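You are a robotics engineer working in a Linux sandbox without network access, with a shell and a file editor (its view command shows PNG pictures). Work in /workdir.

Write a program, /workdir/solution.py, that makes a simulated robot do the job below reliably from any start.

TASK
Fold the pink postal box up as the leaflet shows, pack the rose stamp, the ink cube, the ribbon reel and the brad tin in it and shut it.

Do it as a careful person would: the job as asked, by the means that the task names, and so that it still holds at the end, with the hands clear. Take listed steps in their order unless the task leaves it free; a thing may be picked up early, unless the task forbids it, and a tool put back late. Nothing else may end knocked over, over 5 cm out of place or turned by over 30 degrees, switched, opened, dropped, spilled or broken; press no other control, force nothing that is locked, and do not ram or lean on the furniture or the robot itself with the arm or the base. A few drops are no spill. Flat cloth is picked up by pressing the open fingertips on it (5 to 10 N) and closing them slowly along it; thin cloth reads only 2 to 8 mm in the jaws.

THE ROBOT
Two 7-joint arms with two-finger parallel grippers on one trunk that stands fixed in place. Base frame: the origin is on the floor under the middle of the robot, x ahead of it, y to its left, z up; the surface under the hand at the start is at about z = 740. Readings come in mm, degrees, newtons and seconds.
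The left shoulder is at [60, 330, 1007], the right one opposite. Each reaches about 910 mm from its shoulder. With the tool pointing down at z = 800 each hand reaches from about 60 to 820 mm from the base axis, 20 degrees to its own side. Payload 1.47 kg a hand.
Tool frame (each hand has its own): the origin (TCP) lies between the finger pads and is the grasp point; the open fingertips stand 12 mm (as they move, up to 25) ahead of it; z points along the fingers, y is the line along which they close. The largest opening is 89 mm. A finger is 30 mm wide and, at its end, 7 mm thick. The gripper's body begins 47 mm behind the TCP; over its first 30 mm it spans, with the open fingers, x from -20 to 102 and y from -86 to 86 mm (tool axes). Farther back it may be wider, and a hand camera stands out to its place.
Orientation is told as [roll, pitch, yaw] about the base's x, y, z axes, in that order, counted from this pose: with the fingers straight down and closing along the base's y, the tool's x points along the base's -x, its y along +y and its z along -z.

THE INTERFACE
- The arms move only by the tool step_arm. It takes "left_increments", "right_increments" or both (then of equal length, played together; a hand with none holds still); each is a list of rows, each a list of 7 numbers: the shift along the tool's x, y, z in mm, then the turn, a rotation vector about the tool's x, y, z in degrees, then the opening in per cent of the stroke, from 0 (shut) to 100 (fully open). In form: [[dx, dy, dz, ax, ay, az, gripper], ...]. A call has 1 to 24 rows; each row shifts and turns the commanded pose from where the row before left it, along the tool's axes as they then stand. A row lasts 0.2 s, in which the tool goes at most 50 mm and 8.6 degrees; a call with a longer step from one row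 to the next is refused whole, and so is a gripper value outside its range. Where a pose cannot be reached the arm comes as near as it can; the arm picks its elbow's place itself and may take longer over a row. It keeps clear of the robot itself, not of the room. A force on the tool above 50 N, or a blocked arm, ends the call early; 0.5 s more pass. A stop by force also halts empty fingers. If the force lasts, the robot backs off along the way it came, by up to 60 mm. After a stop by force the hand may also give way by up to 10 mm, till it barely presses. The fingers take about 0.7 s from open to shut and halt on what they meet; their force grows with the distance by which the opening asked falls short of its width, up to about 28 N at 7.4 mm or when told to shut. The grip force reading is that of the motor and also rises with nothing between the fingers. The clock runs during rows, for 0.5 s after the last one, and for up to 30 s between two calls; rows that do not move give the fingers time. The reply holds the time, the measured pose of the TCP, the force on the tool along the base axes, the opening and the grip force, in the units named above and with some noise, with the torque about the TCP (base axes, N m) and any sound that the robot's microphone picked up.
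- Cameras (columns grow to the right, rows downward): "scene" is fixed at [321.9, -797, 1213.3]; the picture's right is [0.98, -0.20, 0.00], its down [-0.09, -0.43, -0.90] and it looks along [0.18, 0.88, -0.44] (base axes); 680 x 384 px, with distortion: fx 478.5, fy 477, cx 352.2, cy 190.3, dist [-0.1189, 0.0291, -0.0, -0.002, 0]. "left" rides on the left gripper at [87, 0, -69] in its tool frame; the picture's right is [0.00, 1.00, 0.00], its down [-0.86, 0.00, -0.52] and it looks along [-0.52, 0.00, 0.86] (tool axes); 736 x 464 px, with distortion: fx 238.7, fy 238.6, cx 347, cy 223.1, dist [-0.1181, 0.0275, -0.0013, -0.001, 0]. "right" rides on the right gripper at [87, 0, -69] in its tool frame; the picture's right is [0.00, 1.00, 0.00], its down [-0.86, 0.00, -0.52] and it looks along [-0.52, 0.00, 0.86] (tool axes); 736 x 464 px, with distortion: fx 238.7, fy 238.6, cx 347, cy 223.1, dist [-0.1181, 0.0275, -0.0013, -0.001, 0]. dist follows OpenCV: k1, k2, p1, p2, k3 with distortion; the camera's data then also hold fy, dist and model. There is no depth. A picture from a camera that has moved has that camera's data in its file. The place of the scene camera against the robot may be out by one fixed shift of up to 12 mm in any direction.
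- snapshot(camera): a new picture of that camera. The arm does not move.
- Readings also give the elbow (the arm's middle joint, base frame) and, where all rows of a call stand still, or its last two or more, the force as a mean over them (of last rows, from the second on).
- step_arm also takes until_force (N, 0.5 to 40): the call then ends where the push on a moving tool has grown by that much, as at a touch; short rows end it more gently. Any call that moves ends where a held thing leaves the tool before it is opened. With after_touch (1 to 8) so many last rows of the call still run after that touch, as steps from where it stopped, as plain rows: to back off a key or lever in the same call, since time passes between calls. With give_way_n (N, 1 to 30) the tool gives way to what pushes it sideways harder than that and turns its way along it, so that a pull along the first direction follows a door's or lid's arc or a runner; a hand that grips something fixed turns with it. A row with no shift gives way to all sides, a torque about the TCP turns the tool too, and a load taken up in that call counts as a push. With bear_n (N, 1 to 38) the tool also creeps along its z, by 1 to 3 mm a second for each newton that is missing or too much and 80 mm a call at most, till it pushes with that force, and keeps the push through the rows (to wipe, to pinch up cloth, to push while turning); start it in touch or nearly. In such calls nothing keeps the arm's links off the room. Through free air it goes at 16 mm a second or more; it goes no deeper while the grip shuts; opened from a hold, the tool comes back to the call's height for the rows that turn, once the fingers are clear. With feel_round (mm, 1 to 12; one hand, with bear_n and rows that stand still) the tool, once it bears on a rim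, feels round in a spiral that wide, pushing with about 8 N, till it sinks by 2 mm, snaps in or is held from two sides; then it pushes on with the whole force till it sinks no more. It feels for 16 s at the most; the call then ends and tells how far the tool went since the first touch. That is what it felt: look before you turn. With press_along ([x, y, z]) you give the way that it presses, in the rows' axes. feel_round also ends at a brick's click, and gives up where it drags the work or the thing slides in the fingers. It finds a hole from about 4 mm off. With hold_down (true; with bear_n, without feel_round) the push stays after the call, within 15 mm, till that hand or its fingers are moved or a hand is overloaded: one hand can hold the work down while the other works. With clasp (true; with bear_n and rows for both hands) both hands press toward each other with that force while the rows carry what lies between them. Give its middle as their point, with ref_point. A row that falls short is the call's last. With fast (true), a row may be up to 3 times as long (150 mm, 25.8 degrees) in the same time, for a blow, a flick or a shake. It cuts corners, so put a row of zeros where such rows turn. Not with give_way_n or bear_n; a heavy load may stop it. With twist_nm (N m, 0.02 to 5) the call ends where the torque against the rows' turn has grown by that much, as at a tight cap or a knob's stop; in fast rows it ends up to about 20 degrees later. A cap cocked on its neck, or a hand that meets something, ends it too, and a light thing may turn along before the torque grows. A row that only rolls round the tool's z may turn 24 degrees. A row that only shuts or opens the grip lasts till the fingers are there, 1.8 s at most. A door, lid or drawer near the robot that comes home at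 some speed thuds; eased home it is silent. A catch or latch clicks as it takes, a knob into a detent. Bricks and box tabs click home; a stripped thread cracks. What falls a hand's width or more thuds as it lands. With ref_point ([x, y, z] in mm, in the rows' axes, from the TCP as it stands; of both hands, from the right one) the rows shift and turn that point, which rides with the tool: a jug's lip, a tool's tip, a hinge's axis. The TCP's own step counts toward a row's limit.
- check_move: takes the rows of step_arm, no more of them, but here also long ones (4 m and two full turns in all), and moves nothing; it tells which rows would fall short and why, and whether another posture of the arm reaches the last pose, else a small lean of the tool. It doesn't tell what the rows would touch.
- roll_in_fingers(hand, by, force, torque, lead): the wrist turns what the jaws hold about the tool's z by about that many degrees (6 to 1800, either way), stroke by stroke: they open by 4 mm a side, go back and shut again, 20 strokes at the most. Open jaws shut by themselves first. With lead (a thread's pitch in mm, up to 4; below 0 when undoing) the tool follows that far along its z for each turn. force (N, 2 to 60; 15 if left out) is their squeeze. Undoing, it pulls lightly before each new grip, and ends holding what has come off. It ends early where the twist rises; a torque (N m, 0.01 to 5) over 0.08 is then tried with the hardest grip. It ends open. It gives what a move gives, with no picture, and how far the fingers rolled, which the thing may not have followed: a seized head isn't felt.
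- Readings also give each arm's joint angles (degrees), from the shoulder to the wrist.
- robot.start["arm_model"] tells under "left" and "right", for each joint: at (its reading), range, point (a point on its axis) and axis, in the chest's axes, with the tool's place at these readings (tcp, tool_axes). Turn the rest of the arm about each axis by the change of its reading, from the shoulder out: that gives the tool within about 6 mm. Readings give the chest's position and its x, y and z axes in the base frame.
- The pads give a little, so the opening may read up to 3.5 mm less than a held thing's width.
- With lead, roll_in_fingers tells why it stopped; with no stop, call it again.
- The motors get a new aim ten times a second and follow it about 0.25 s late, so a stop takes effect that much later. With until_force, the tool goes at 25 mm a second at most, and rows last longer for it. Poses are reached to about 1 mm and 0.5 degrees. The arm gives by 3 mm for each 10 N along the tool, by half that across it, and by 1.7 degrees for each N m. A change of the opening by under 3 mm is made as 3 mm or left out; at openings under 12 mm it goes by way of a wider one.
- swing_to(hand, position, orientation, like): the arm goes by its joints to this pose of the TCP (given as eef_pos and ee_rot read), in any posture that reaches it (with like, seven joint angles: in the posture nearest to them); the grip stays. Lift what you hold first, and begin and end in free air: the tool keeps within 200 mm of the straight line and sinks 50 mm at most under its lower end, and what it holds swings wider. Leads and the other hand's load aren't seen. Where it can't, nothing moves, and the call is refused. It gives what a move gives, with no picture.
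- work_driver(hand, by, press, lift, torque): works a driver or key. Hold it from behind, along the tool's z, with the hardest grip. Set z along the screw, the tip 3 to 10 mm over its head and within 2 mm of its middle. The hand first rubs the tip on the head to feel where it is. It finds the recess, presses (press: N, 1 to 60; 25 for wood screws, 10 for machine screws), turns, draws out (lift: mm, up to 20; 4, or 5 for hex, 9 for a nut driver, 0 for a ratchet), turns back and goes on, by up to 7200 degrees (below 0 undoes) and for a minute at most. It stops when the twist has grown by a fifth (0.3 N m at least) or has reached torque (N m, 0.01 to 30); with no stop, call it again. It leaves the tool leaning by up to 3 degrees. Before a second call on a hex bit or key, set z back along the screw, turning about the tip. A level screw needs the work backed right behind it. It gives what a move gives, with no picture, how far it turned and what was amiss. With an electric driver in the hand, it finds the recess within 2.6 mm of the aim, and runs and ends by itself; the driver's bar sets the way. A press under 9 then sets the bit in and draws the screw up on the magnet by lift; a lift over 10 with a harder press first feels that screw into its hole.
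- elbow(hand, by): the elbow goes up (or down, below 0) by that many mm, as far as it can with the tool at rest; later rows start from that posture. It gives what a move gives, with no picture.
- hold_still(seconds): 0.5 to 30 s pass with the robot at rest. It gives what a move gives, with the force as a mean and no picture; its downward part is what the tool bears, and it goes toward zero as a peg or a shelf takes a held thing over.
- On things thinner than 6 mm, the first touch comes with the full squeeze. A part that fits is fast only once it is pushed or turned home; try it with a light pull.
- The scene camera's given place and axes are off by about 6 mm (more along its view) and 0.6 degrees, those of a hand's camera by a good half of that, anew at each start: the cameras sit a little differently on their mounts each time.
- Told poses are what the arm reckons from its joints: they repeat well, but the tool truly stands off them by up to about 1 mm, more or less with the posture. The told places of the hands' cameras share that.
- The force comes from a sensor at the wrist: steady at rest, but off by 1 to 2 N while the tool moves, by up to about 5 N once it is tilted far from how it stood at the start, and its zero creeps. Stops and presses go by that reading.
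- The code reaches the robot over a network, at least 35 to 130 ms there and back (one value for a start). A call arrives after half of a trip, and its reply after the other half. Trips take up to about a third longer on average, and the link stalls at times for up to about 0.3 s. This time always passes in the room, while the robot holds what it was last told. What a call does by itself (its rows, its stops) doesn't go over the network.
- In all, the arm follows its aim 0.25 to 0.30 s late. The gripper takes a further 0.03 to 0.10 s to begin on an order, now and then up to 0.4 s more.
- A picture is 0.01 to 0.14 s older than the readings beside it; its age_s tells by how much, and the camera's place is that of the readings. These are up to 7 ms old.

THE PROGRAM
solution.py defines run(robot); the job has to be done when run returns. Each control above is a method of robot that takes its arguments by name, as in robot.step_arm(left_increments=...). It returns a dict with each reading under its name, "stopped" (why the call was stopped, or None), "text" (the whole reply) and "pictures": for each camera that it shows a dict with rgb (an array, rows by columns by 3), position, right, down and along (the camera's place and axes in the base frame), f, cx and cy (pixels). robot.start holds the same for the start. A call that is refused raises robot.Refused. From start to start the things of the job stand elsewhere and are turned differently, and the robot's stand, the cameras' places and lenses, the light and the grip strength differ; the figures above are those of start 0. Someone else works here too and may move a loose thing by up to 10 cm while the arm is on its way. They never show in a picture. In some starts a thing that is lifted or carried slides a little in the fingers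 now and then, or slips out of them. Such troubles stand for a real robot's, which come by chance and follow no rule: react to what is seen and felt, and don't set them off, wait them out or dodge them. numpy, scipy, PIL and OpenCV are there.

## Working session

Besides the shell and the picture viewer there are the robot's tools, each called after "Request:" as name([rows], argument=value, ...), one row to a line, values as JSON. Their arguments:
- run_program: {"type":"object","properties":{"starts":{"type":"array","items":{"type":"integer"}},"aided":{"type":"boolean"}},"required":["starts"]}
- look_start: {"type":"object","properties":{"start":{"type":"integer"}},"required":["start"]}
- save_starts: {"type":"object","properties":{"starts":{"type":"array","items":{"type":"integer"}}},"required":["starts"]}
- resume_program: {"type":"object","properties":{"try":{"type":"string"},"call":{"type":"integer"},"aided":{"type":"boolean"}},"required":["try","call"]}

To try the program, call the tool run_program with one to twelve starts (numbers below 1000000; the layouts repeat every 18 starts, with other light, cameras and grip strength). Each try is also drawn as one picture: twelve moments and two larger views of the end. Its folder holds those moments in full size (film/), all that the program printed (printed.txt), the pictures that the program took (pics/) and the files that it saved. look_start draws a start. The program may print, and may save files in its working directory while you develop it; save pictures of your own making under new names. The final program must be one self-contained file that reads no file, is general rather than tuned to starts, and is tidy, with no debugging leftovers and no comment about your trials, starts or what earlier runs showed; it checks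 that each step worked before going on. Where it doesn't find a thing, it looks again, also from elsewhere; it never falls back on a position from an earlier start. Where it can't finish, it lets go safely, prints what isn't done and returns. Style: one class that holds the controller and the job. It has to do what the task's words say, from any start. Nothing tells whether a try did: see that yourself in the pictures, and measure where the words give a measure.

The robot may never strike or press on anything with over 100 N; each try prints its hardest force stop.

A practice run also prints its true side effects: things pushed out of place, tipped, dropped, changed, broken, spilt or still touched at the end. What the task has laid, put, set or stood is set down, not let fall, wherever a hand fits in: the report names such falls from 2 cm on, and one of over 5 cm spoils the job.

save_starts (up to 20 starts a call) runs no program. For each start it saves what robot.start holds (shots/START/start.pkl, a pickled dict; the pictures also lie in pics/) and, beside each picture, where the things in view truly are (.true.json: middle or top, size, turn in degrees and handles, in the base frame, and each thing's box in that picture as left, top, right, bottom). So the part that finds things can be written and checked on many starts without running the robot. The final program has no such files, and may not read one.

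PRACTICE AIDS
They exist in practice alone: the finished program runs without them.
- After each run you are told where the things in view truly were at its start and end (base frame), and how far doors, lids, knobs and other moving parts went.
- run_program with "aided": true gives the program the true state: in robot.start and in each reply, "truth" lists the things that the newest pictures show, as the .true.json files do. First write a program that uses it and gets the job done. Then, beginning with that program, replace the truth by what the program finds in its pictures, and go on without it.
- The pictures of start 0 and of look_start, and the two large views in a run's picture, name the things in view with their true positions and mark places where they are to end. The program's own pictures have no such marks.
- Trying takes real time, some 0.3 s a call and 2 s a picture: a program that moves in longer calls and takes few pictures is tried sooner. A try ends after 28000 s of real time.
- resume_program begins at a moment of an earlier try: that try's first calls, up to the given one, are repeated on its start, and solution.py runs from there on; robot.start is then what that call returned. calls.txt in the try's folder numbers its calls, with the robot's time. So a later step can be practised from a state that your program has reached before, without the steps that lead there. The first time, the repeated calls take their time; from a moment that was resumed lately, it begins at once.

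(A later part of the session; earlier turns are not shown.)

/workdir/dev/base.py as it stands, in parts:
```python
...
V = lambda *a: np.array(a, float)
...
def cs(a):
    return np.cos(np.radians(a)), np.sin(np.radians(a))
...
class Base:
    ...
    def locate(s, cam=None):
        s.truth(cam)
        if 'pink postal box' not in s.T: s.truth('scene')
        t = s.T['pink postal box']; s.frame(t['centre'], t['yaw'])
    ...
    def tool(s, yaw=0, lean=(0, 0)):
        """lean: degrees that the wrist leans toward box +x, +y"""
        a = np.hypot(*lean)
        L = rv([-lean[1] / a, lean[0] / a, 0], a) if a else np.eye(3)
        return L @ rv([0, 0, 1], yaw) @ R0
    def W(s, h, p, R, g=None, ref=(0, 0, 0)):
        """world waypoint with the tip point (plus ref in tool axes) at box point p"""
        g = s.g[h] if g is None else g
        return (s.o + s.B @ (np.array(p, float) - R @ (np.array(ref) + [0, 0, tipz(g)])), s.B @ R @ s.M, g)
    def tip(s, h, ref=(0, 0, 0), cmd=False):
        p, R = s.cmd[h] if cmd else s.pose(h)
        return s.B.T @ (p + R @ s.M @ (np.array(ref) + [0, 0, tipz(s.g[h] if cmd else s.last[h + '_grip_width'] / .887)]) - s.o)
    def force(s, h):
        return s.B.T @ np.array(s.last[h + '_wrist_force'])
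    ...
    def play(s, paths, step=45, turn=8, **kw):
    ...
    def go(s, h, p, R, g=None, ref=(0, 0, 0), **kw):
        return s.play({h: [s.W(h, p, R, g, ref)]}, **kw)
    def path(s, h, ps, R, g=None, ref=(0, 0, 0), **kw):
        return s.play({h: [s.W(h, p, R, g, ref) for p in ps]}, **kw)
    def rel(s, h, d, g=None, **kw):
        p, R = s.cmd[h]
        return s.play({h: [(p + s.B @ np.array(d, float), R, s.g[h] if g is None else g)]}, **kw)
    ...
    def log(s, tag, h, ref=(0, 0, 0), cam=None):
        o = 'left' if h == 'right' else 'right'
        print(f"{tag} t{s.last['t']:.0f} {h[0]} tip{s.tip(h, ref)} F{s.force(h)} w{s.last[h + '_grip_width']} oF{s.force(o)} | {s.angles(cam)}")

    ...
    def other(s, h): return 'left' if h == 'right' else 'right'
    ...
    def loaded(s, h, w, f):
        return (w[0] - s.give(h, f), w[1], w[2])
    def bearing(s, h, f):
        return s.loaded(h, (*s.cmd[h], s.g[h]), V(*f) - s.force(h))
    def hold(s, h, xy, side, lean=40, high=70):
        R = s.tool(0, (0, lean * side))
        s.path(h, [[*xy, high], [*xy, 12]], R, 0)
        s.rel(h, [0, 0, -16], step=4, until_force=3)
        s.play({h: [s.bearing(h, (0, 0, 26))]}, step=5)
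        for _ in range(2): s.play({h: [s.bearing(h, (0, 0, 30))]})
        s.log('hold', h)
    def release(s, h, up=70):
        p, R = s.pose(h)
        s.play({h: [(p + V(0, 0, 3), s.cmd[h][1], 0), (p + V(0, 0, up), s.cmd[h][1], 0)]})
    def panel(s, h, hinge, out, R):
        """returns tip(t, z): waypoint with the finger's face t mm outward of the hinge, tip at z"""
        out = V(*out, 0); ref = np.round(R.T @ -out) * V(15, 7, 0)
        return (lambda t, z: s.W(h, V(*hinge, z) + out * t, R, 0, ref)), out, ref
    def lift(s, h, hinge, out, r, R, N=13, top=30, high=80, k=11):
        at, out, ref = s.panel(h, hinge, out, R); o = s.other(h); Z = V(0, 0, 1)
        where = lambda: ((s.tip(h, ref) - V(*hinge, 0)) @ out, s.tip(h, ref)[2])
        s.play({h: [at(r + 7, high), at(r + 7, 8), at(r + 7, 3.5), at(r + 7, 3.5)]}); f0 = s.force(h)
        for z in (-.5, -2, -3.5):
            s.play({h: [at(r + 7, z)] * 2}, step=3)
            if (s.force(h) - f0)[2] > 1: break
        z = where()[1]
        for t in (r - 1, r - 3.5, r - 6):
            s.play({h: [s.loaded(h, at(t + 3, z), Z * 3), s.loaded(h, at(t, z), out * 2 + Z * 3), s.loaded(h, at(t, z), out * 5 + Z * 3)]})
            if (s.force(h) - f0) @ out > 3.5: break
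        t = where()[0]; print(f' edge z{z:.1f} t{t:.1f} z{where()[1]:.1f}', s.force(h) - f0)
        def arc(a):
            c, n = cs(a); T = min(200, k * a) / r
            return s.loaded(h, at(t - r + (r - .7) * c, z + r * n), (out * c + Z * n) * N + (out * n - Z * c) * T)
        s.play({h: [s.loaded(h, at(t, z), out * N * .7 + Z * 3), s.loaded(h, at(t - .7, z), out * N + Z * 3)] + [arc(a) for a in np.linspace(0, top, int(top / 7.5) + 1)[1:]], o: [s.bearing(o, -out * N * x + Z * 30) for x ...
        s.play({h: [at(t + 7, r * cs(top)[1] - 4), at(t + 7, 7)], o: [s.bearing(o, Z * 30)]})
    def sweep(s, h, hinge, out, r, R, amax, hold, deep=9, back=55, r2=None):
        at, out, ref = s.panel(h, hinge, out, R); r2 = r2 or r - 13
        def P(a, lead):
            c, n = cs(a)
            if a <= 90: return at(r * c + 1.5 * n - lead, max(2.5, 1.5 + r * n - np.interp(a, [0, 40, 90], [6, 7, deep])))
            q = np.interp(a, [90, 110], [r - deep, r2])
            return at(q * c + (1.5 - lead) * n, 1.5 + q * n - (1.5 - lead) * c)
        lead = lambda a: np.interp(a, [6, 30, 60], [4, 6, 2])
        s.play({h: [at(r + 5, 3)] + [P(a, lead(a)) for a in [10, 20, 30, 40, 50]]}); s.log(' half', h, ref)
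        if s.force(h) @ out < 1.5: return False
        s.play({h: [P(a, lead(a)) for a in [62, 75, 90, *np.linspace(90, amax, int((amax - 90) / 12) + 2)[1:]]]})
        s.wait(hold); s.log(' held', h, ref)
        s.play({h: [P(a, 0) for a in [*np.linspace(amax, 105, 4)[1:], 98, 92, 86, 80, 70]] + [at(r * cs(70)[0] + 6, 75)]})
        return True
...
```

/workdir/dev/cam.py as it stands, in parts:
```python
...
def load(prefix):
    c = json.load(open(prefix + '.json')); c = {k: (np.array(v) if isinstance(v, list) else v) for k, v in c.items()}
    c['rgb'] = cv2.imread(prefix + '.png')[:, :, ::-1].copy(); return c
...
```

Request:
resume_program(try="035_start17", call=71, aided=true)

```text
start 17: the program ran to its end; ended at 165 s after 17 calls; force stops 0; side effects: none; picture: runs/037_start17/film.png
truly, at the start (base frame, mm): pink postal box middle [414.0, 24.0, 741.0], turned -171.0 degrees; rose stamp middle [601.0, -68.0, 750.0], turned 28.0 degrees; pink postal box inside top [415.0, 23.0, 743.0], turned -171.0 degrees; ink cube middle [623.0, 87.0, 750.0], turned 8.0 degrees; ribbon reel middle [641.0, -158.0, 750.0], turned 55.0 degrees; brad tin middle [613.0, -347.0, 750.0], turned 116.0 degrees; pink postal box lid flap middle [464.0, -278.0, 741.0], turned to 0.0 degrees (shut 90.0, open 0.0); pink postal box lid middle [448.0, -182.0, 741.0], turned to 0.0 degrees (shut 90.0, open 0.0); pink postal box right lid wing middle [353.0, -201.0, 741.0], turned to 0.0 degrees (shut 90.0, open 0.0); pink postal box front wall middle [397.0, 130.0, 741.0], turned to -0.0 degrees (shut 90.0, open 0.0); pink postal box wall top middle [393.0, 159.0, 741.0], turned to -0.0 degrees (shut 90.0, open 0.0); pink postal box inner wall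 middle [388.0, 187.0, 741.0], turned to -0.0 degrees (shut 90.0, open 0.0); pink postal box left lid wing middle [544.0, -170.0, 741.0], turned to 0.0 degrees (shut 90.0, open 0.0); pink postal box right front ear middle [292.0, 113.0, 741.0], turned to -0.0 degrees (shut 90.0, open 0.0); pink postal box back wall middle [432.0, -82.0, 741.0], turned to -0.0 degrees (shut 90.0, open 0.0); pink postal box left front ear middle [503.0, 148.0, 741.0], turned to -0.0 degrees (shut 90.0, open 0.0)
truly, at the end (base frame, mm): pink postal box middle [414.0, 23.0, 741.0], turned -171.0 degrees; rose stamp middle [601.0, -68.0, 750.0], turned 28.0 degrees; pink postal box inside top [415.0, 22.0, 743.0], turned -171.0 degrees; ink cube middle [623.0, 87.0, 750.0], turned 8.0 degrees; ribbon reel middle [641.0, -158.0, 750.0], turned 55.0 degrees; brad tin middle [613.0, -347.0, 750.0], turned 116.0 degrees; pink postal box wall top middle [402.0, 101.0, 792.0], turned to 92.9 degrees (shut 90.0, open 0.0); pink postal box front wall middle [402.0, 104.0, 767.0], turned to 89.5 degrees (shut 90.0, open 0.0); pink postal box inner wall middle [403.0, 97.0, 767.0], turned to 86.3 degrees (shut 90.0, open 0.0); pink postal box right side middle [334.0, 11.0, 767.0], turned to 91.4 degrees (shut 90.0, open 0.0); pink postal box left side middle [495.0, 36.0, 767.0], turned to 89.7 degrees (shut 90.0, open 0.0); pink postal box left back ear middle [479.0, -45.0, 767.0], turned to 90.5 degrees (shut 90.0, open 0.0); pink postal box right back ear middle [375.0, -61.0, 766.0], turned to 91.0 degrees (shut 90.0, open 0.0); pink postal box back wall middle [431.0, -82.0, 741.0], turned to 0.0 degrees (shut 90.0, open 0.0); pink postal box lid middle [447.0, -183.0, 741.0], turned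 to -0.0 degrees (shut 90.0, open 0.0); pink postal box left lid wing middle [543.0, -172.0, 742.0], turned to 0.0 degrees (shut 90.0, open 0.0)
truly, parts that move: pink postal box lid flap turns from 90 (shut) to 0 (open) degrees: 0 at the start, 0 to 0 on the way, 0 at the end; pink postal box lid turns from 90 (shut) to 0 (open) degrees: 0 at the start, 0 to 0.2 on the way, -0 at the end; pink postal box right lid wing turns from 90 (shut) to 0 (open) degrees: 0 at the start, 0 to 0 on the way, 0 at the end; pink postal box front wall turns from 90 (shut) to 0 (open) degrees: -0 at the start, -0 to 90.3 on the way, 89.5 at the end; pink postal box wall top turns from 90 (shut) to 0 (open) degrees: -0 at the start, -0 to 94.4 on the way, 92.9 at the end; pink postal box inner wall turns from 90 (shut) to 0 (open) degrees: -0 at the start, -0 to 111.7 on the way, 86.3 at the end; pink postal box left lid wing turns from 90 (shut) to 0 (open) degrees: 0 at the start, 0 to 0 on the way, 0 at the end; pink postal box right front ear turns from 90 (shut) to 0 (open) degrees: -0 at the start, -0 to 89.6 on the way, 89.6 at the end
k t152 r tip[57.3 74.8 55.2] F[-2.4 -1.6 30. ] w0.0 oF[ 1.2  1.7 -0.5] | fw=90 iw=109 ls=88 rs=92 wt=71 box 414,24,742 -171 t0
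    9.9 2.4 [-29.3  78.8  22.6] 
down t153 r tip[57.3 74.7 55.2] F[-2.2 -1.7 29.9] w0.0 oF[0.2 3.1 4.9] | fw=90 iw=108 ls=88 rs=92 wt=72 box 414,24,742 -171 t0
    9.9 3.4 [-29.2  78.5  20.2] 
down t154 r tip[57.3 73.5 53.4] F[-1.7 -2.5 27.7] w0.0 oF[0.3 3.5 3.9] | fw=90 iw=91 ls=89 rs=92 wt=89 box 415,24,742 -171 t0
    9.6 2.5 [-29.3  78.5  16.4] heard=click, click
down t155 r tip[57.3 73.5 53.3] F[-0.9 -2.  27.1] w0.0 oF[0.4 2.8 3.5] | fw=90 iw=90 ls=89 rs=92 wt=90 box 415,24,742 -171 t0
    9.6 2.4 [-28.9  78.4  14.3] 
ask 13 t157 r tip[57.4 74.  53.2] F[-0.7 -1.2 26.5] w0.0 oF[0.  0.3 0.2] | fw=90 iw=89 ls=89 rs=91 wt=92 box 414,24,742 -171 t0
    13.4 0.1 [-29.2  78.4  20.4] 
ask 10.2 t158 r tip[57.4 74.  53.1] F[-0.6 -1.1 26.2] w0.0 oF[ 0.2  0.6 -0.1] | fw=90 iw=88 ls=90 rs=91 wt=93 box 414,24,742 -171 t0
    10.2 0.3 [-29.6  78.6  20.5] 
ask 13.5 t159 r tip[57.4 74.  52.9] F[-0.4 -1.  26. ] w0.0 oF[-0.1 -0.1 -0.1] | fw=90 iw=87 ls=90 rs=91 wt=94 box 414,24,742 -171 t0
    13.4 0.0 [-28.9  78.1  20.5] 
ask 10.5 t160 r tip[57.4 74.  52.9] F[-0.5 -0.9 26. ] w0.0 oF[0.8 1.  0. ] | fw=90 iw=86 ls=90 rs=91 wt=94 box 414,24,742 -171 t0
    10.9 0.1 [-29.1  78.5  20.7] 
ask 0 t162 r tip[57.4 73.9 52.9] F[-0.6 -1.2 26. ] w0.0 oF[0.8 2.  0.2] | fw=90 iw=86 ls=90 rs=91 wt=94 box 414,24,742 -171 t0
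    9.6 28.0 [-29.   78.9  20.6] 
 k off t163 l tip[-29.   78.1  20.7] F[ 0.2  0.3 -0.2] w9.6 oF[-0.1  0.6  0.4] | fw=90 iw=86 ls=90 rs=91 wt=94 box 414,24,742 -171 t0

 open t165 l tip[-29.1  78.3  20.5] F[-0.2  0.2  0.2] w40.3 oF[-0.   0.6  0.5] | fw=90 iw=86 ls=90 rs=91 wt=93 box 414,23,741 -171 t0

END t165 l tip[-29.1  78.3  20.5] F[-0.2  0.2  0.2] w40.3 oF[-0.   0.6  0.5] | fw=90 iw=86 ls=90 rs=91 wt=93 box 414,23,741 -171 t0
```

```bash
cd /workdir
tail -5 runs/037_start17/calls.txt; cat > dev/e.py <<'EOF'
def job(b, robot, F, K):
    b.locate(F); b.mute = ['ear', 'front', 'inner', 'top']
    b.rel(F, [0, 0, 80]); b.rel(K, [0, -100, 40])
    R = b.tool(-90, (0, -12))
    b.play({K: [b.W(K, [-100, -250, 130], R, 0)], F: [b.W(F, [0, -100, 120], b.tool(0, (0, 30)), 0)]})
    b.hold(F, (0, -165), 1, lean=30, high=100)
    for sx in (-1, 1):
        b.locate()
        if sx > 0: b.path(K, [[-110, -290, 90], [110, -290, 90]], R)
        for k in range(2):
            b.lift(K, (77 * sx, -225), (sx, 0), 43, R); b.locate()
            if b.sweep(K, (77 * sx, -240), (sx, 0), 43, R, 163, 4, r2=32): break
        else: return
        b.log('WING', K, cam=K)
    R = b.tool(0)
    b.go(K, [60, -335, 90], R)
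    for k in range(2):
        b.lift(K, (0, -285.5), (0, -1), 42.5, R); b.locate()
        if b.sweep(K, (0, -285.5), (0, -1), 42.5, R, 168, 4, r2=32): break
    b.release(F, 100)
    b.log('END', K, cam='all')
EOF
cat dev/base.py dev/e.py > solution.py; python3 dev/mock.py 2>&1 | tail -3
```

```text
84 163.2 s step_arm
85 164.6 s step_arm
86 164.7 s snapshot
87 164.8 s snapshot
88 164.9 s snapshot
mock ok 37 calls 54 s; last:  half t54 r tip[ 102.5 -240.    27. ] F[-7.4 -4.1 -6. ] w0.0
```

Request:
resume_program(try="037_start17", call=85, aided=true)

```text
start 17: the program ran to its end; ended at 180 s after 12 calls; force stops 1, the hardest at 50 N; side effects: kit box lid is still touched; picture: runs/038_start17/film.png
truly, at the start (base frame, mm): pink postal box middle [414.0, 24.0, 741.0], turned -171.0 degrees; rose stamp middle [601.0, -68.0, 750.0], turned 28.0 degrees; pink postal box inside top [415.0, 23.0, 743.0], turned -171.0 degrees; ink cube middle [623.0, 87.0, 750.0], turned 8.0 degrees; ribbon reel middle [641.0, -158.0, 750.0], turned 55.0 degrees; brad tin middle [613.0, -347.0, 750.0], turned 116.0 degrees; pink postal box lid flap middle [464.0, -278.0, 741.0], turned to 0.0 degrees (shut 90.0, open 0.0); pink postal box lid middle [448.0, -182.0, 741.0], turned to 0.0 degrees (shut 90.0, open 0.0); pink postal box right lid wing middle [353.0, -201.0, 741.0], turned to 0.0 degrees (shut 90.0, open 0.0); pink postal box front wall middle [397.0, 130.0, 741.0], turned to -0.0 degrees (shut 90.0, open 0.0); pink postal box wall top middle [393.0, 159.0, 741.0], turned to -0.0 degrees (shut 90.0, open 0.0); pink postal box inner wall middle [388.0, 187.0, 741.0], turned to -0.0 degrees (shut 90.0, open 0.0); pink postal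 box left lid wing middle [544.0, -170.0, 741.0], turned to 0.0 degrees (shut 90.0, open 0.0); pink postal box right front ear middle [292.0, 113.0, 741.0], turned to -0.0 degrees (shut 90.0, open 0.0); pink postal box back wall middle [432.0, -82.0, 741.0], turned to -0.0 degrees (shut 90.0, open 0.0); pink postal box left front ear middle [503.0, 148.0, 741.0], turned to -0.0 degrees (shut 90.0, open 0.0)
truly, at the end (base frame, mm): pink postal box middle [414.0, 23.0, 741.0], turned -171.0 degrees; rose stamp middle [601.0, -68.0, 750.0], turned 28.0 degrees; ink cube middle [623.0, 87.0, 750.0], turned 8.0 degrees; ribbon reel middle [641.0, -158.0, 750.0], turned 55.0 degrees; brad tin middle [613.0, -347.0, 750.0], turned 116.0 degrees; pink postal box right lid wing middle [352.0, -202.0, 742.0], turned to 0.2 degrees (shut 90.0, open 0.0); pink postal box back wall middle [431.0, -83.0, 741.0], turned to -0.0 degrees (shut 90.0, open 0.0); pink postal box lid middle [447.0, -184.0, 741.0], turned to 0.0 degrees (shut 90.0, open 0.0); pink postal box right back ear middle [375.0, -62.0, 766.0], turned to 91.0 degrees (shut 90.0, open 0.0); pink postal box left back ear middle [479.0, -46.0, 767.0], turned to 90.5 degrees (shut 90.0, open 0.0); pink postal box left lid wing middle [543.0, -172.0, 742.0], turned to 0.2 degrees (shut 90.0, open 0.0); pink postal box lid flap middle [462.0, -280.0, 742.0], turned to 0.0 degrees (shut 90.0, open 0.0); pink postal box right side middle [335.0, 11.0, 767.0], turned to 91.4 degrees (shut 90.0, open 0.0); pink postal box left side middle [495.0, 36.0, 767.0], turned to 89.7 degrees (shut 90.0, open 0.0); pink postal box inner wall middle [403.0, 97.0, 767.0], turned to 86.3 degrees (shut 90.0, open 0.0); pink postal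 box wall top middle [402.0, 101.0, 792.0], turned to 92.9 degrees (shut 90.0, open 0.0)
truly, parts that move: pink postal box lid flap turns from 90 (shut) to 0 (open) degrees: 0 at the start, 0 to 0 on the way, 0 at the end; pink postal box lid turns from 90 (shut) to 0 (open) degrees: 0 at the start, 0 to 0.1 on the way, 0 at the end; pink postal box right lid wing turns from 90 (shut) to 0 (open) degrees: 0 at the start, 0 to 0.2 on the way, 0.2 at the end; pink postal box front wall turns from 90 (shut) to 0 (open) degrees: -0 at the start, -0 to 90.3 on the way, 89.5 at the end; pink postal box wall top turns from 90 (shut) to 0 (open) degrees: -0 at the start, -0 to 94.4 on the way, 92.9 at the end; pink postal box inner wall turns from 90 (shut) to 0 (open) degrees: -0 at the start, -0 to 111.7 on the way, 86.3 at the end; pink postal box left lid wing turns from 90 (shut) to 0 (open) degrees: 0 at the start, 0 to 0.2 on the way, 0.2 at the end; pink postal box right front ear turns from 90 (shut) to 0 (open) degrees: -0 at the start, -0 to 89.8 on the way, 89.6 at the end
hold t176 l tip[  -0.4 -164.7    3.7] F[ 1.  -2.3 27.5] w0.0 oF[0.1 0.4 0.4] | ls=90 rs=91 box 415,23,742 -171 t0
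STOP stopped in row 3 (right hand): the force on the tool passed its limit at 50 N (the readings are from after the stop); the commanded pose is now the measured one
stopped t180 l tip[  -1.6 -165.     5.1] F[-0.2  0.9  2.6] w0.0 oF[-0.   0.5  0.4] | ls=90 rs=91 box 414,23,741 -171 t0
stopped t180 r tip[-128.6 -225.5    2.5] F[-0.   0.5  0.4] w0.0 oF[-0.2  0.9  2.6] | ls=90 rs=91 box 414,23,741 -171 t0
```

```bash
cd /workdir && tail -14 runs/038_start17/calls.txt; python3 - <<'EOF'
import pickle,numpy as np
np.set_printoptions(suppress=True,precision=1)
for r in pickle.load(open('/workdir/runs/038_start17/rec.pkl','rb'))[-8:]:
    print(r[0], r[1][0], r[2][0], r[3], r[4], r[5])
print()
for r in pickle.load(open('/workdir/runs/035_start17/rec.pkl','rb'))[:8]:
    print(r[0], r[1][0], r[2][0], r[3], r[4], r[5])
EOF
```

```text
84 163.2 s step_arm
85 164.6 s step_arm
86 164.7 s snapshot
87 165.7 s step_arm
88 167.1 s step_arm
89 169.9 s step_arm
90 171.6 s step_arm
91 173.0 s step_arm
92 174.4 s step_arm
93 175.3 s step_arm
94 176.1 s step_arm
95 177.9 s step_arm
96 179.2 s step_arm
97 180.4 s step_arm
right [ 355.1 -244.6  894. ] [ 355.5 -243.6  894. ] [-0.2, 0.7, 0.2] [-0.1, -0.04, -0.01] [68.5, -49.4, -58.4, 154.1, -33.8, 59.0, -59.7]
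left [427.7 -63.7 881.2] [427.4 -63.8 881.3] [-0.1, 0.4, 0.1] [-0.05, -0.03, -0.01] [94.1, 14.3, -51.9, 127.4, 61.1, 32.6, -175.4]
left [ 437.9 -127.9  773.2] [ 438.  -127.4  773. ] [-0.1, 0.5, 0.0] [-0.07, -0.04, 0.02] [40.2, 31.4, 11.4, 116.7, 55.6, 11.7, -175.0]
left [ 431.2 -120.6  749.4] [ 437.  -127.2  764.9] [3.4, -4.1, 17.9] [-0.29, -0.07, 0.04] [30.9, 33.9, 22.2, 117.9, 53.6, 5.4, -176.9]
left [ 430.2 -119.   743.6] [ 437.  -127.   764.6] [2.2, -2.9, 26.1] [-0.37, 0.01, 0.07] [28.8, 34.4, 24.4, 118.2, 52.7, 4.4, -176.9]
left [ 430.4 -119.2  742.5] [ 437.  -127.   764.5] [1.3, -2.1, 27.5] [-0.38, 0.02, 0.02] [26.3, 34.9, 26.8, 118.9, 48.5, 3.2, -173.8]
right [ 318.6 -225.2  767.5] [ 318.3 -225.4  768.1] [0.0, 0.4, 0.3] [-0.06, -0.01, 0.01] [82.1, -29.4, -82.8, 166.5, -43.1, 25.6, -57.7]
right [ 318.6 -225.2  763.5] [ 318.7 -225.5  766.6] [-3.4, -1.4, 11.8] [-0.23, 0.05, -0.02] [82.7, -28.8, -83.3, 166.4, -43.0, 25.2, -57.6]

left [352.8 218.3 768. ] [352.8 218.9 767.6] [0.2, 0.0, 0.0] [0.01, 0.03, 0.0] [84.6, -7.0, -67.5, 160.4, -16.7, 23.2, -138.3]
left [352.8 218.3 764. ] [352.8 218.3 764.3] [-2.5, 0.8, 5.4] [0.04, 0.04, 0.0] [86.8, -5.3, -68.9, 160.5, -13.4, 22.2, -140.6]
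left [354.5 208.6 764.2] [353.6 213.9 764.1] [-11.7, 16.6, 23.8] [0.34, 0.02, 0.05] [88.7, -3.7, -69.0, 159.6, -10.9, 22.9, -140.7]
left [359.1 173.8 812.9] [359.7 174.3 815.6] [-1.4, 5.2, 9.7] [0.01, 0.13, 0.02] [84.0, -15.5, -59.4, 153.9, -22.8, 36.6, -126.7]
right [422.2 -28.7 765.8] [422.9 -31.7 763.6] [0.7, -4.7, 30.9] [-0.15, 0.02, 0.07] [131.7, -64.3, -115.3, 136.1, -53.4, 18.5, -137.6]
left [352.4 221.2 771.5] [352.4 220.9 770.9] [0.0, 0.2, -0.3] [-0.04, 0.0, 0.01] [85.0, -9.4, -69.3, 160.3, -21.6, 24.8, -135.3]
right [423.5 -30.6 765.3] [422.9 -31.8 763.6] [0.0, 1.1, 29.2] [-0.06, 0.04, 0.01] [131.5, -64.7, -115.3, 136.1, -53.4, 18.6, -137.9]
left [360.9 167.5 784.5] [361.2 168.8 784.1] [0.4, 5.8, 1.4] [0.05, 0.0, 0.03] [94.4, -4.7, -67.9, 154.8, -9.7, 27.5, -135.6]
```

```bash
cd /workdir
python3 - <<'EOF'
s=open('/workdir/dev/base.py').read()
a=s.index("    def panel(s, h"); b=s.index("    def sweep(s, h")
new='''    def panel(s, h, hinge, out, R):
        """returns tip(t, z): waypoint with the finger's face t mm outward of the hinge, its lowest corner at z"""
        out = V(*out, 0); ref = np.round(R.T @ -out) * V(15, 7, 0)
        ref = ref - (ref == 0) * np.sign(R[2].round(2)) * V(15, 7, 0)
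        side = R @ ref - (R @ ref @ out) * out; side[2] = 0
        return (lambda t, z: s.W(h, V(*hinge, z) + out * t + side, R, 0, ref)), out, ref
    def lift(s, h, hinge, out, r, R, N=13, top=30, high=80, k=11):
        at, out, ref = s.panel(h, hinge, out, R); o = s.other(h); Z = V(0, 0, 1)
        where = lambda: ((s.tip(h, ref) - V(*hinge, 0)) @ out, s.tip(h, ref)[2])
        s.play({h: [at(r + 5, high), at(r + 5, 8), at(r + 5, 3.5), at(r + 5, 3.5)]}); f0 = s.force(h)
        for z in (-.5, -2, -3.5):
            s.play({h: [at(r + 5, z)] * 2}, step=3)
            if (s.force(h) - f0)[2] > 1: break
        z = where()[1] + .9; print(' table', z - .9, s.force(h) - f0)
        s.play({h: [at(r + 5, z)]})
        for t in (r, r - 2, r - 4, r - 6):
            s.play({h: [at(t + 1, z), s.loaded(h, at(t, z), out * 2)]})
            if (s.force(h) - f0) @ out > 1.5: break
        t = where()[0]; print(f' edge t{t:.1f} z{where()[1]:.1f}', s.force(h) - f0)
        def arc(a):
            c, n = cs(a); T = min(200, k * a) / r
            return s.loaded(h, at(t - r + (r - .7) * c, z + r * n), (out * c + Z * n) * N + (out * n - Z * c) * T)
        s.play({h: [s.loaded(h, at(t, z), out * N * .7), s.loaded(h, at(t - .7, z), out * N)] + [arc(a) for a in np.linspace(0, top, int(top / 7.5) + 1)[1:]], o: [s.bearing(o, -out * N * x + Z * 30) for x in (.3, .45)]}); s.log(' lift', h, ref)
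        s.play({h: [at(t + 7, r * cs(top)[1] - 4), at(t + 7, 7)], o: [s.bearing(o, Z * 30)]})
'''
open('/workdir/dev/base.py','w').write(s[:a]+new+s[b:])
EOF
cat dev/base.py dev/e.py > solution.py; python3 dev/mock.py 2>&1 | tail -3
```

```text
mock ok 43 calls 57 s; last:  half t57 r tip[ 102.5 -254.7   27. ] F[-7.4 -4.1 -6. ] w0.0
```

Request:
resume_program(try="037_start17", call=85, aided=true)

```text
start 17: the program ran to its end; ended at 200 s after 26 calls; force stops 0; side effects: kit box lid is still touched; picture: runs/039_start17/film.png
truly, at the start (base frame, mm): pink postal box middle [414.0, 24.0, 741.0], turned -171.0 degrees; rose stamp middle [601.0, -68.0, 750.0], turned 28.0 degrees; pink postal box inside top [415.0, 23.0, 743.0], turned -171.0 degrees; ink cube middle [623.0, 87.0, 750.0], turned 8.0 degrees; ribbon reel middle [641.0, -158.0, 750.0], turned 55.0 degrees; brad tin middle [613.0, -347.0, 750.0], turned 116.0 degrees; pink postal box lid flap middle [464.0, -278.0, 741.0], turned to 0.0 degrees (shut 90.0, open 0.0); pink postal box lid middle [448.0, -182.0, 741.0], turned to 0.0 degrees (shut 90.0, open 0.0); pink postal box right lid wing middle [353.0, -201.0, 741.0], turned to 0.0 degrees (shut 90.0, open 0.0); pink postal box front wall middle [397.0, 130.0, 741.0], turned to -0.0 degrees (shut 90.0, open 0.0); pink postal box wall top middle [393.0, 159.0, 741.0], turned to -0.0 degrees (shut 90.0, open 0.0); pink postal box inner wall middle [388.0, 187.0, 741.0], turned to -0.0 degrees (shut 90.0, open 0.0); pink postal box left lid wing middle [544.0, -170.0, 741.0], turned to 0.0 degrees (shut 90.0, open 0.0); pink postal box right front ear middle [292.0, 113.0, 741.0], turned to -0.0 degrees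 (shut 90.0, open 0.0); pink postal box back wall middle [432.0, -82.0, 741.0], turned to -0.0 degrees (shut 90.0, open 0.0); pink postal box left front ear middle [503.0, 148.0, 741.0], turned to -0.0 degrees (shut 90.0, open 0.0)
truly, at the end (base frame, mm): pink postal box middle [413.0, 24.0, 742.0], turned -170.0 degrees; rose stamp middle [601.0, -68.0, 750.0], turned 28.0 degrees; ink cube middle [623.0, 87.0, 750.0], turned 8.0 degrees; ribbon reel middle [641.0, -158.0, 750.0], turned 55.0 degrees; brad tin middle [613.0, -347.0, 750.0], turned 116.0 degrees; pink postal box back wall middle [432.0, -82.0, 741.0], turned to -0.1 degrees (shut 90.0, open 0.0); pink postal box right lid wing middle [356.0, -202.0, 747.0], turned to 16.5 degrees (shut 90.0, open 0.0); pink postal box lid middle [449.0, -182.0, 741.0], turned to 0.2 degrees (shut 90.0, open 0.0); pink postal box right back ear middle [375.0, -62.0, 766.0], turned to 90.9 degrees (shut 90.0, open 0.0); pink postal box left back ear middle [479.0, -44.0, 767.0], turned to 90.5 degrees (shut 90.0, open 0.0); pink postal box left lid wing middle [545.0, -169.0, 742.0], turned to 0.3 degrees (shut 90.0, open 0.0); pink postal box lid flap middle [466.0, -278.0, 741.0], turned to 0.1 degrees (shut 90.0, open 0.0); pink postal box right side middle [334.0, 10.0, 767.0], turned to 91.4 degrees (shut 90.0, open 0.0); pink postal box left side middle [494.0, 38.0, 767.0], turned to 89.7 degrees (shut 90.0, open 0.0); pink postal box inner wall middle [400.0, 97.0, 767.0], turned to 86.4 degrees (shut 90.0, open 0.0); pink postal box wall top middle [400.0, 101.0, 792.0], turned to 92.8 degrees (shut 90.0, open 0.0)
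truly, parts that move: pink postal box lid flap turns from 90 (shut) to 0 (open) degrees: 0 at the start, 0 to 0.1 on the way, 0.1 at the end; pink postal box lid turns from 90 (shut) to 0 (open) degrees: 0 at the start, 0 to 0.2 on the way, 0.2 at the end; pink postal box right lid wing turns from 90 (shut) to 0 (open) degrees: 0 at the start, 0 to 41.7 on the way, 16.5 at the end; pink postal box front wall turns from 90 (shut) to 0 (open) degrees: -0 at the start, -0 to 89.5 on the way, 89.5 at the end; pink postal box wall top turns from 90 (shut) to 0 (open) degrees: -0 at the start, -0 to 92.9 on the way, 92.8 at the end; pink postal box inner wall turns from 90 (shut) to 0 (open) degrees: -0 at the start, -0 to 86.4 on the way, 86.4 at the end; pink postal box left lid wing turns from 90 (shut) to 0 (open) degrees: 0 at the start, 0 to 0.3 on the way, 0.3 at the end; pink postal box right front ear turns from 90 (shut) to 0 (open) degrees: -0 at the start, -0 to -0 on the way, -0 at the end
hold t176 l tip[  -0.4 -164.7    3.7] F[ 1.  -2.3 27.5] w0.0 oF[0.1 0.4 0.4] | ls=90 rs=91 box 415,23,742 -171 t0
 table -0.4545416658532986 [-2.2 -0.6  7. ]
 edge t42.9 z0.7 [-2.1  0.8  0.1]
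SHORT left 27 , 1.0]]
 lift t185 r tip[-106.5 -241.    23. ] F[-0.3  0.4  0.7] w0.0 oF[ 5.3 -0.4 30.2] | ls=90 rlw=8 rs=91 box 414,23,742 -171 t0
 half t188 r tip[-102.2 -254.6   26.6] F[-0.1  0.6  0.4] w0.0 oF[ 0.3 -1.1 29.9] | ls=90 rlw=8 rs=91 box 414,23,742 -171 t0
 table -0.35454166585327584 [-2.1 -1.3  7.5]
 edge t41.1 z0.1 [-2.4 -1.2  0. ]
SHORT left 26 , 1.0]]
 lift t197 r tip[-107.5 -239.8   22.6] F[-7.3  2.1  0.6] w0.0 oF[ 5.7 -0.9 30.6] | ls=90 rlw=42 rs=91 box 414,23,742 -171 t0
 half t200 r tip[-102.4 -254.1   27.1] F[-0.5  0.4  0.2] w0.0 oF[ 1.   0.  29.8] | ls=90 rlw=16 rs=91 box 413,24,742 -170 t0
```

View /workdir/runs/039_start17/film.png

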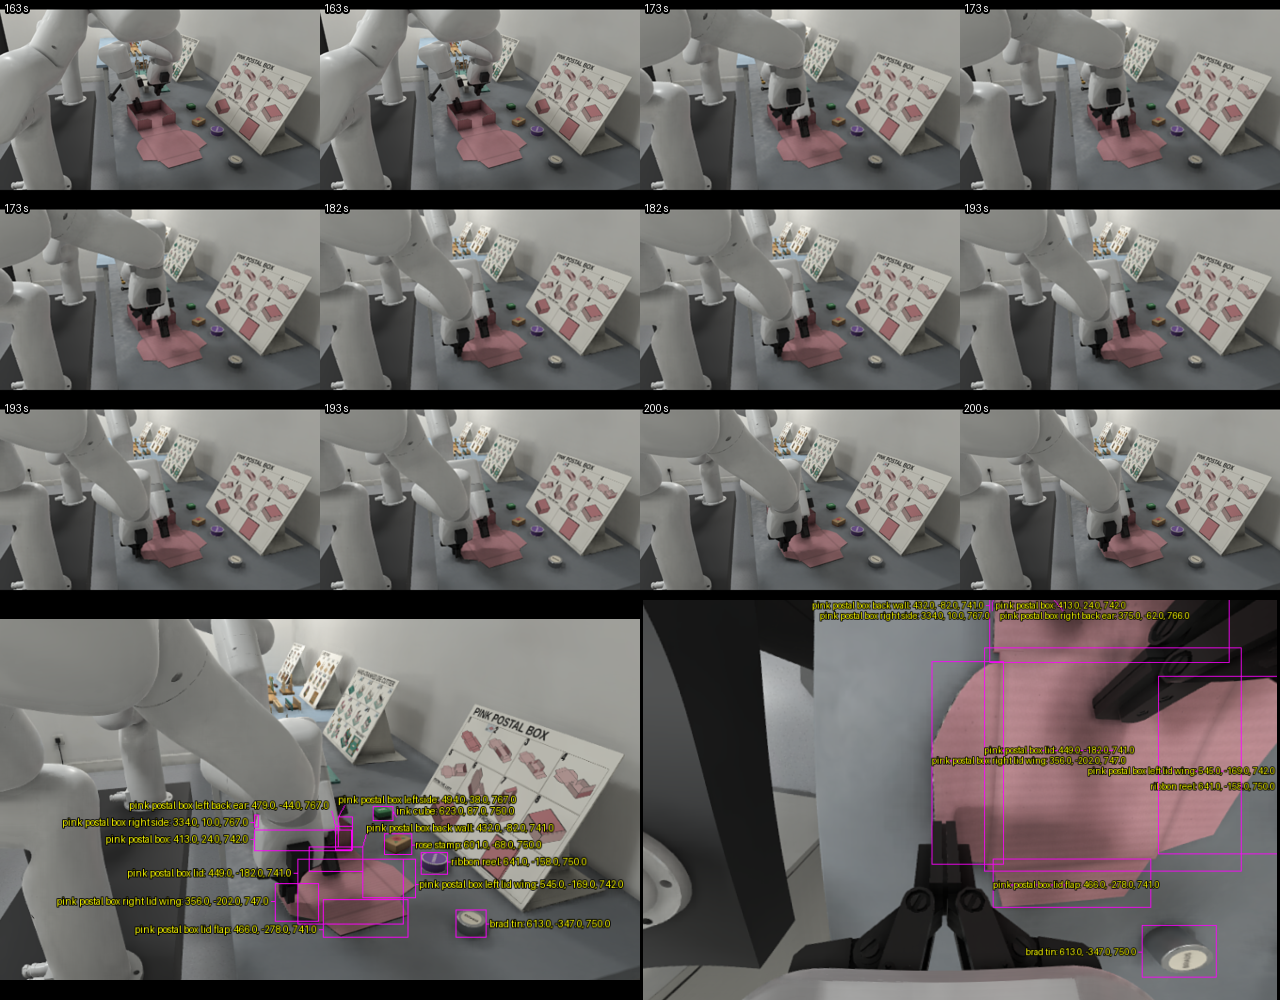

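```bash
cd /workdir && tail -27 runs/039_start17/calls.txt | tr '\n' ';'; python3 - <<'EOF'
import pickle,numpy as np
np.set_printoptions(suppress=True,precision=1)
for r in pickle.load(open('/workdir/runs/039_start17/rec.pkl','rb'))[6:]:
    if r[0]=='right': print(r[0], r[1][0], r[2][0], r[3], r[4], r[5])
EOF
```

```text
85 164.6 s step_arm;86 164.7 s snapshot;87 165.7 s step_arm;88 167.1 s step_arm;89 169.9 s step_arm;90 171.6 s step_arm;91 173.0 s step_arm;92 174.4 s step_arm;93 175.3 s step_arm;94 176.1 s step_arm;95 177.9 s step_arm;96 179.2 s step_arm;97 180.2 s step_arm;98 181.1 s step_arm;99 182.1 s step_arm;100 184.8 s step_arm;101 186.6 s step_arm;102 188.5 s step_arm;103 190.3 s step_arm;104 191.5 s step_arm;105 192.6 s step_arm;106 193.4 s step_arm;107 194.5 s step_arm;108 195.5 s step_arm;109 197.4 s step_arm;110 198.4 s step_arm;111 200.2 s step_arm;right [ 320.6 -224.9  770.6] [ 320.1 -225.1  771. ] [-0.1, 0.4, 0.3] [-0.06, -0.02, 0.01] [81.6, -30.2, -82.1, 166.1, -43.3, 26.7, -57.4]
right [ 320.6 -224.9  766.6] [ 320.8 -224.7  766.8] [-0.2, 0.5, 0.4] [-0.07, -0.04, 0.0] [83.5, -29.1, -84.1, 166.1, -43.2, 25.3, -57.5]
right [ 320.6 -224.9  765.1] [ 321.  -224.5  766.6] [-2.2, -0.5, 7.3] [-0.15, 0.01, -0.02] [83.8, -28.9, -84.2, 166.0, -43.1, 25.2, -57.4]
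right [ 320.6 -224.9  767.5] [ 320.4 -224.5  767.7] [-0.2, 0.5, 0.3] [-0.07, -0.03, 0.0] [83.1, -29.3, -83.6, 166.1, -43.1, 25.6, -57.4]
right [ 326.8 -224.1  767.9] [ 325.6 -223.6  767.8] [-2.3, 0.9, 0.4] [-0.06, 0.06, -0.01] [85.0, -29.0, -84.9, 165.0, -42.3, 25.7, -57.9]
right [ 339.7 -222.8  791. ] [ 339.1 -223.3  790.1] [-0.4, 0.3, 0.7] [-0.06, -0.08, 0.0] [80.7, -33.1, -78.5, 162.5, -40.5, 32.3, -58.3]
right [ 318.7 -225.2  774.1] [ 318.3 -225.8  773.7] [-0.3, 0.4, 0.6] [-0.07, -0.05, 0.0] [79.5, -30.7, -80.0, 166.6, -42.8, 27.5, -57.7]
right [ 344.2 -236.2  794.1] [ 344.5 -236.   793.7] [-0.2, 0.6, 0.4] [-0.09, -0.05, -0.01] [78.3, -33.9, -78.1, 161.8, -39.9, 34.1, -60.9]
right [ 319.6 -224.9  770.6] [ 319.6 -225.2  770.3] [-0.3, 0.7, 0.3] [-0.1, -0.06, -0.01] [81.1, -28.9, -81.2, 166.4, -41.1, 25.8, -59.0]
right [ 319.6 -224.9  766.6] [ 319.5 -225.1  766.9] [-0.3, 0.4, 0.7] [-0.08, -0.05, 0.0] [82.5, -27.9, -82.8, 166.5, -41.0, 24.5, -59.1]
right [ 319.6 -224.9  765.1] [ 319.5 -224.9  766.7] [-2.2, -0.9, 7.8] [-0.18, 0.0, -0.02] [82.8, -27.8, -82.8, 166.5, -40.9, 24.4, -59.0]
right [ 319.6 -224.9  767.6] [ 319.3 -225.2  767.7] [-0.3, 0.4, 0.7] [-0.07, -0.06, 0.0] [82.1, -28.1, -82.3, 166.6, -41.0, 24.8, -59.0]
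right [ 325.8 -224.   768. ] [ 325.9 -224.2  768.4] [-0.3, 0.5, 0.3] [-0.07, -0.06, 0.0] [84.2, -27.8, -83.8, 165.3, -40.1, 24.8, -59.6]
right [ 327.8 -223.7  768. ] [ 326.5 -223.8  767.2] [-2.5, -0.9, 0.3] [-0.1, 0.01, 0.01] [85.2, -27.5, -84.5, 165.1, -39.8, 24.7, -59.7]
right [ 340.6 -222.5  791.1] [ 337.2 -222.3  789.7] [-7.5, 0.9, 0.6] [-0.08, 0.12, 0.02] [80.8, -31.8, -77.8, 162.6, -38.0, 32.1, -59.8]
right [ 319.6 -224.9  774.1] [ 319.3 -225.1  773.9] [-0.1, 0.6, 0.6] [-0.09, -0.03, 0.0] [79.8, -30.3, -79.9, 166.4, -41.9, 27.4, -58.2]
right [ 344.2 -236.2  794.1] [ 344.2 -235.6  794.2] [-0.6, 0.3, 0.2] [-0.05, -0.08, -0.01] [78.0, -33.7, -77.6, 161.8, -39.3, 34.1, -61.2]
```

```bash
cd /workdir && cat > dev/e.py <<'EOF'
def job(b, robot, F, K):
    b.locate(F); b.mute = ['ear', 'front', 'inner', 'top', 'side']; s = b; h = K
    R = b.tool(-90, (0, -12)); r = 43
    at, out, ref = s.panel(h, (-77, -240), (-1, 0), R)
    def P(a, lead):
        c, n = cs(a)
        return at(r * c + 1.5 * n - lead, max(2.5, 1.5 + r * n - np.interp(a, [0, 40, 90], [6, 7, 9])))
    lead = lambda a: np.interp(a, [6, 30, 60], [4, 6, 2])
    for w in [at(r + 5, 3)] + [P(a, lead(a)) for a in [10, 15, 20, 25, 30, 40, 50]]:
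        s.play({h: [w]}); s.log(' s', h, ref)
EOF
cat dev/base.py dev/e.py > solution.py; python3 dev/mock.py 2>&1 | tail -3
```

```text
mock ok 8 calls 7 s; last:  s t7 r tip[-102.5 -254.7   27. ] F[-7.4 -4.1  6. ] w0.0 oF[
```

Request:
resume_program(try="039_start17", call=110, aided=true)

```text
start 17: the program ran to its end; ended at 205 s after 9 calls; force stops 0; side effects: kit box lid is still touched; picture: runs/040_start17/film.png
truly, at the start (base frame, mm): pink postal box middle [414.0, 24.0, 741.0], turned -171.0 degrees; rose stamp middle [601.0, -68.0, 750.0], turned 28.0 degrees; pink postal box inside top [415.0, 23.0, 743.0], turned -171.0 degrees; ink cube middle [623.0, 87.0, 750.0], turned 8.0 degrees; ribbon reel middle [641.0, -158.0, 750.0], turned 55.0 degrees; brad tin middle [613.0, -347.0, 750.0], turned 116.0 degrees; pink postal box lid flap middle [464.0, -278.0, 741.0], turned to 0.0 degrees (shut 90.0, open 0.0); pink postal box lid middle [448.0, -182.0, 741.0], turned to 0.0 degrees (shut 90.0, open 0.0); pink postal box right lid wing middle [353.0, -201.0, 741.0], turned to 0.0 degrees (shut 90.0, open 0.0); pink postal box front wall middle [397.0, 130.0, 741.0], turned to -0.0 degrees (shut 90.0, open 0.0); pink postal box wall top middle [393.0, 159.0, 741.0], turned to -0.0 degrees (shut 90.0, open 0.0); pink postal box inner wall middle [388.0, 187.0, 741.0], turned to -0.0 degrees (shut 90.0, open 0.0); pink postal box left lid wing middle [544.0, -170.0, 741.0], turned to 0.0 degrees (shut 90.0, open 0.0); pink postal box right front ear middle [292.0, 113.0, 741.0], turned to -0.0 degrees (shut 90.0, open 0.0); pink postal box back wall middle [432.0, -82.0, 741.0], turned to -0.0 degrees (shut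 90.0, open 0.0); pink postal box left front ear middle [503.0, 148.0, 741.0], turned to -0.0 degrees (shut 90.0, open 0.0)
truly, at the end (base frame, mm): pink postal box middle [414.0, 24.0, 742.0], turned -170.0 degrees; rose stamp middle [601.0, -68.0, 750.0], turned 28.0 degrees; ink cube middle [623.0, 87.0, 750.0], turned 8.0 degrees; ribbon reel middle [641.0, -158.0, 750.0], turned 55.0 degrees; brad tin middle [613.0, -347.0, 750.0], turned 116.0 degrees; pink postal box back wall middle [432.0, -82.0, 741.0], turned to -0.1 degrees (shut 90.0, open 0.0); pink postal box right lid wing middle [356.0, -202.0, 747.0], turned to 16.5 degrees (shut 90.0, open 0.0); pink postal box lid middle [449.0, -182.0, 741.0], turned to 0.2 degrees (shut 90.0, open 0.0); pink postal box right back ear middle [376.0, -61.0, 766.0], turned to 90.9 degrees (shut 90.0, open 0.0); pink postal box left back ear middle [479.0, -44.0, 767.0], turned to 90.5 degrees (shut 90.0, open 0.0); pink postal box left lid wing middle [545.0, -169.0, 742.0], turned to 0.3 degrees (shut 90.0, open 0.0); pink postal box lid flap middle [466.0, -278.0, 741.0], turned to 0.1 degrees (shut 90.0, open 0.0); pink postal box right side middle [334.0, 10.0, 767.0], turned to 91.4 degrees (shut 90.0, open 0.0); pink postal box left side middle [494.0, 38.0, 767.0], turned to 89.7 degrees (shut 90.0, open 0.0); postal box leaflet middle [805.0, -122.0, 873.0], turned -87.0 degrees
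truly, parts that move: pink postal box lid flap turns from 90 (shut) to 0 (open) degrees: 0 at the start, 0 to 0.1 on the way, 0.1 at the end; pink postal box lid turns from 90 (shut) to 0 (open) degrees: 0 at the start, 0 to 0.2 on the way, 0.2 at the end; pink postal box right lid wing turns from 90 (shut) to 0 (open) degrees: 0 at the start, 0 to 41.7 on the way, 16.5 at the end; pink postal box front wall turns from 90 (shut) to 0 (open) degrees: -0 at the start, -0 to 89.5 on the way, 89.5 at the end; pink postal box wall top turns from 90 (shut) to 0 (open) degrees: -0 at the start, -0 to 92.9 on the way, 92.9 at the end; pink postal box inner wall turns from 90 (shut) to 0 (open) degrees: -0 at the start, -0 to 86.4 on the way, 86.4 at the end; pink postal box left lid wing turns from 90 (shut) to 0 (open) degrees: 0 at the start, 0 to 0.3 on the way, 0.3 at the end; pink postal box right front ear turns from 90 (shut) to 0 (open) degrees: -0 at the start, -0 to -0 on the way, -0 at the end
 s t199 r tip[-124.8 -254.2    2.8] F[-0.2  0.7  0.7] w0.0 oF[-0.3  0.5 30.2] | rlw=16 box 414,23,742 -171 t0
 s t200 r tip[-121.4 -254.3    0.8] F[-11.6  -2.4   3.2] w0.0 oF[ 0.6  0.8 29.6] | rlw=13 box 414,24,742 -170 t0
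 s t201 r tip[-120.2 -254.2    4.7] F[-11.5  -2.4   3.4] w0.0 oF[ 1.   0.3 29.4] | rlw=19 box 414,24,742 -170 t0
 s t202 r tip[-118.7 -254.2    8.3] F[-12.3  -3.3   4.2] w0.0 oF[ 1.   0.4 29.5] | rlw=24 box 414,24,742 -170 t0
 s t203 r tip[-117.  -254.1   11.6] F[-11.4  -2.4   4.4] w0.0 oF[ 1.   0.5 29.2] | rlw=29 box 414,24,742 -170 t0
 s t204 r tip[-114.5 -254.4   15.3] F[-11.   -2.5   4.6] w0.0 oF[ 1.1  0.3 29.1] | rlw=35 box 414,24,742 -170 t0
 s t204 r tip[-109.1 -254.1   20.7] F[-4.8  0.   0.4] w0.0 oF[ 0.7  0.7 29.9] | rlw=29 box 414,24,742 -170 t0
 s t205 r tip[-102.4 -254.1   26.9] F[-0.3  0.8  0.6] w0.0 oF[ 1.4  0.4 29.5] | rlw=16 box 414,24,742 -170 t0
```

```bash
cd /workdir
cat > dev/e.py <<'EOF'
def job(b, robot, F, K):
    b.locate(F); b.mute = ['ear', 'front', 'inner', 'top', 'side']; s = b; h = K
    R = b.tool(-90, (0, -12)); r = 43
    at, out, ref = s.panel(h, (-77, -240), (-1, 0), R)
    def P(a, lead):
        c, n = cs(a)
        return at(r * c + 1.5 * n - lead, max(2.5, 1.5 + r * n - np.interp(a, [0, 40, 90], [6, 7, 9])))
    lead = lambda a: np.interp(a, [6, 30, 60], [4, 6, 2])
    for w in [at(r + 5, 3)] + [P(a, lead(a)) for a in [10, 15, 20, 25, 30, 35, 40, 50]]:
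        s.play({h: [w]}); s.log(' s', h, ref)
EOF
cat dev/base.py dev/e.py > solution.py
```

```text
(no output)
```

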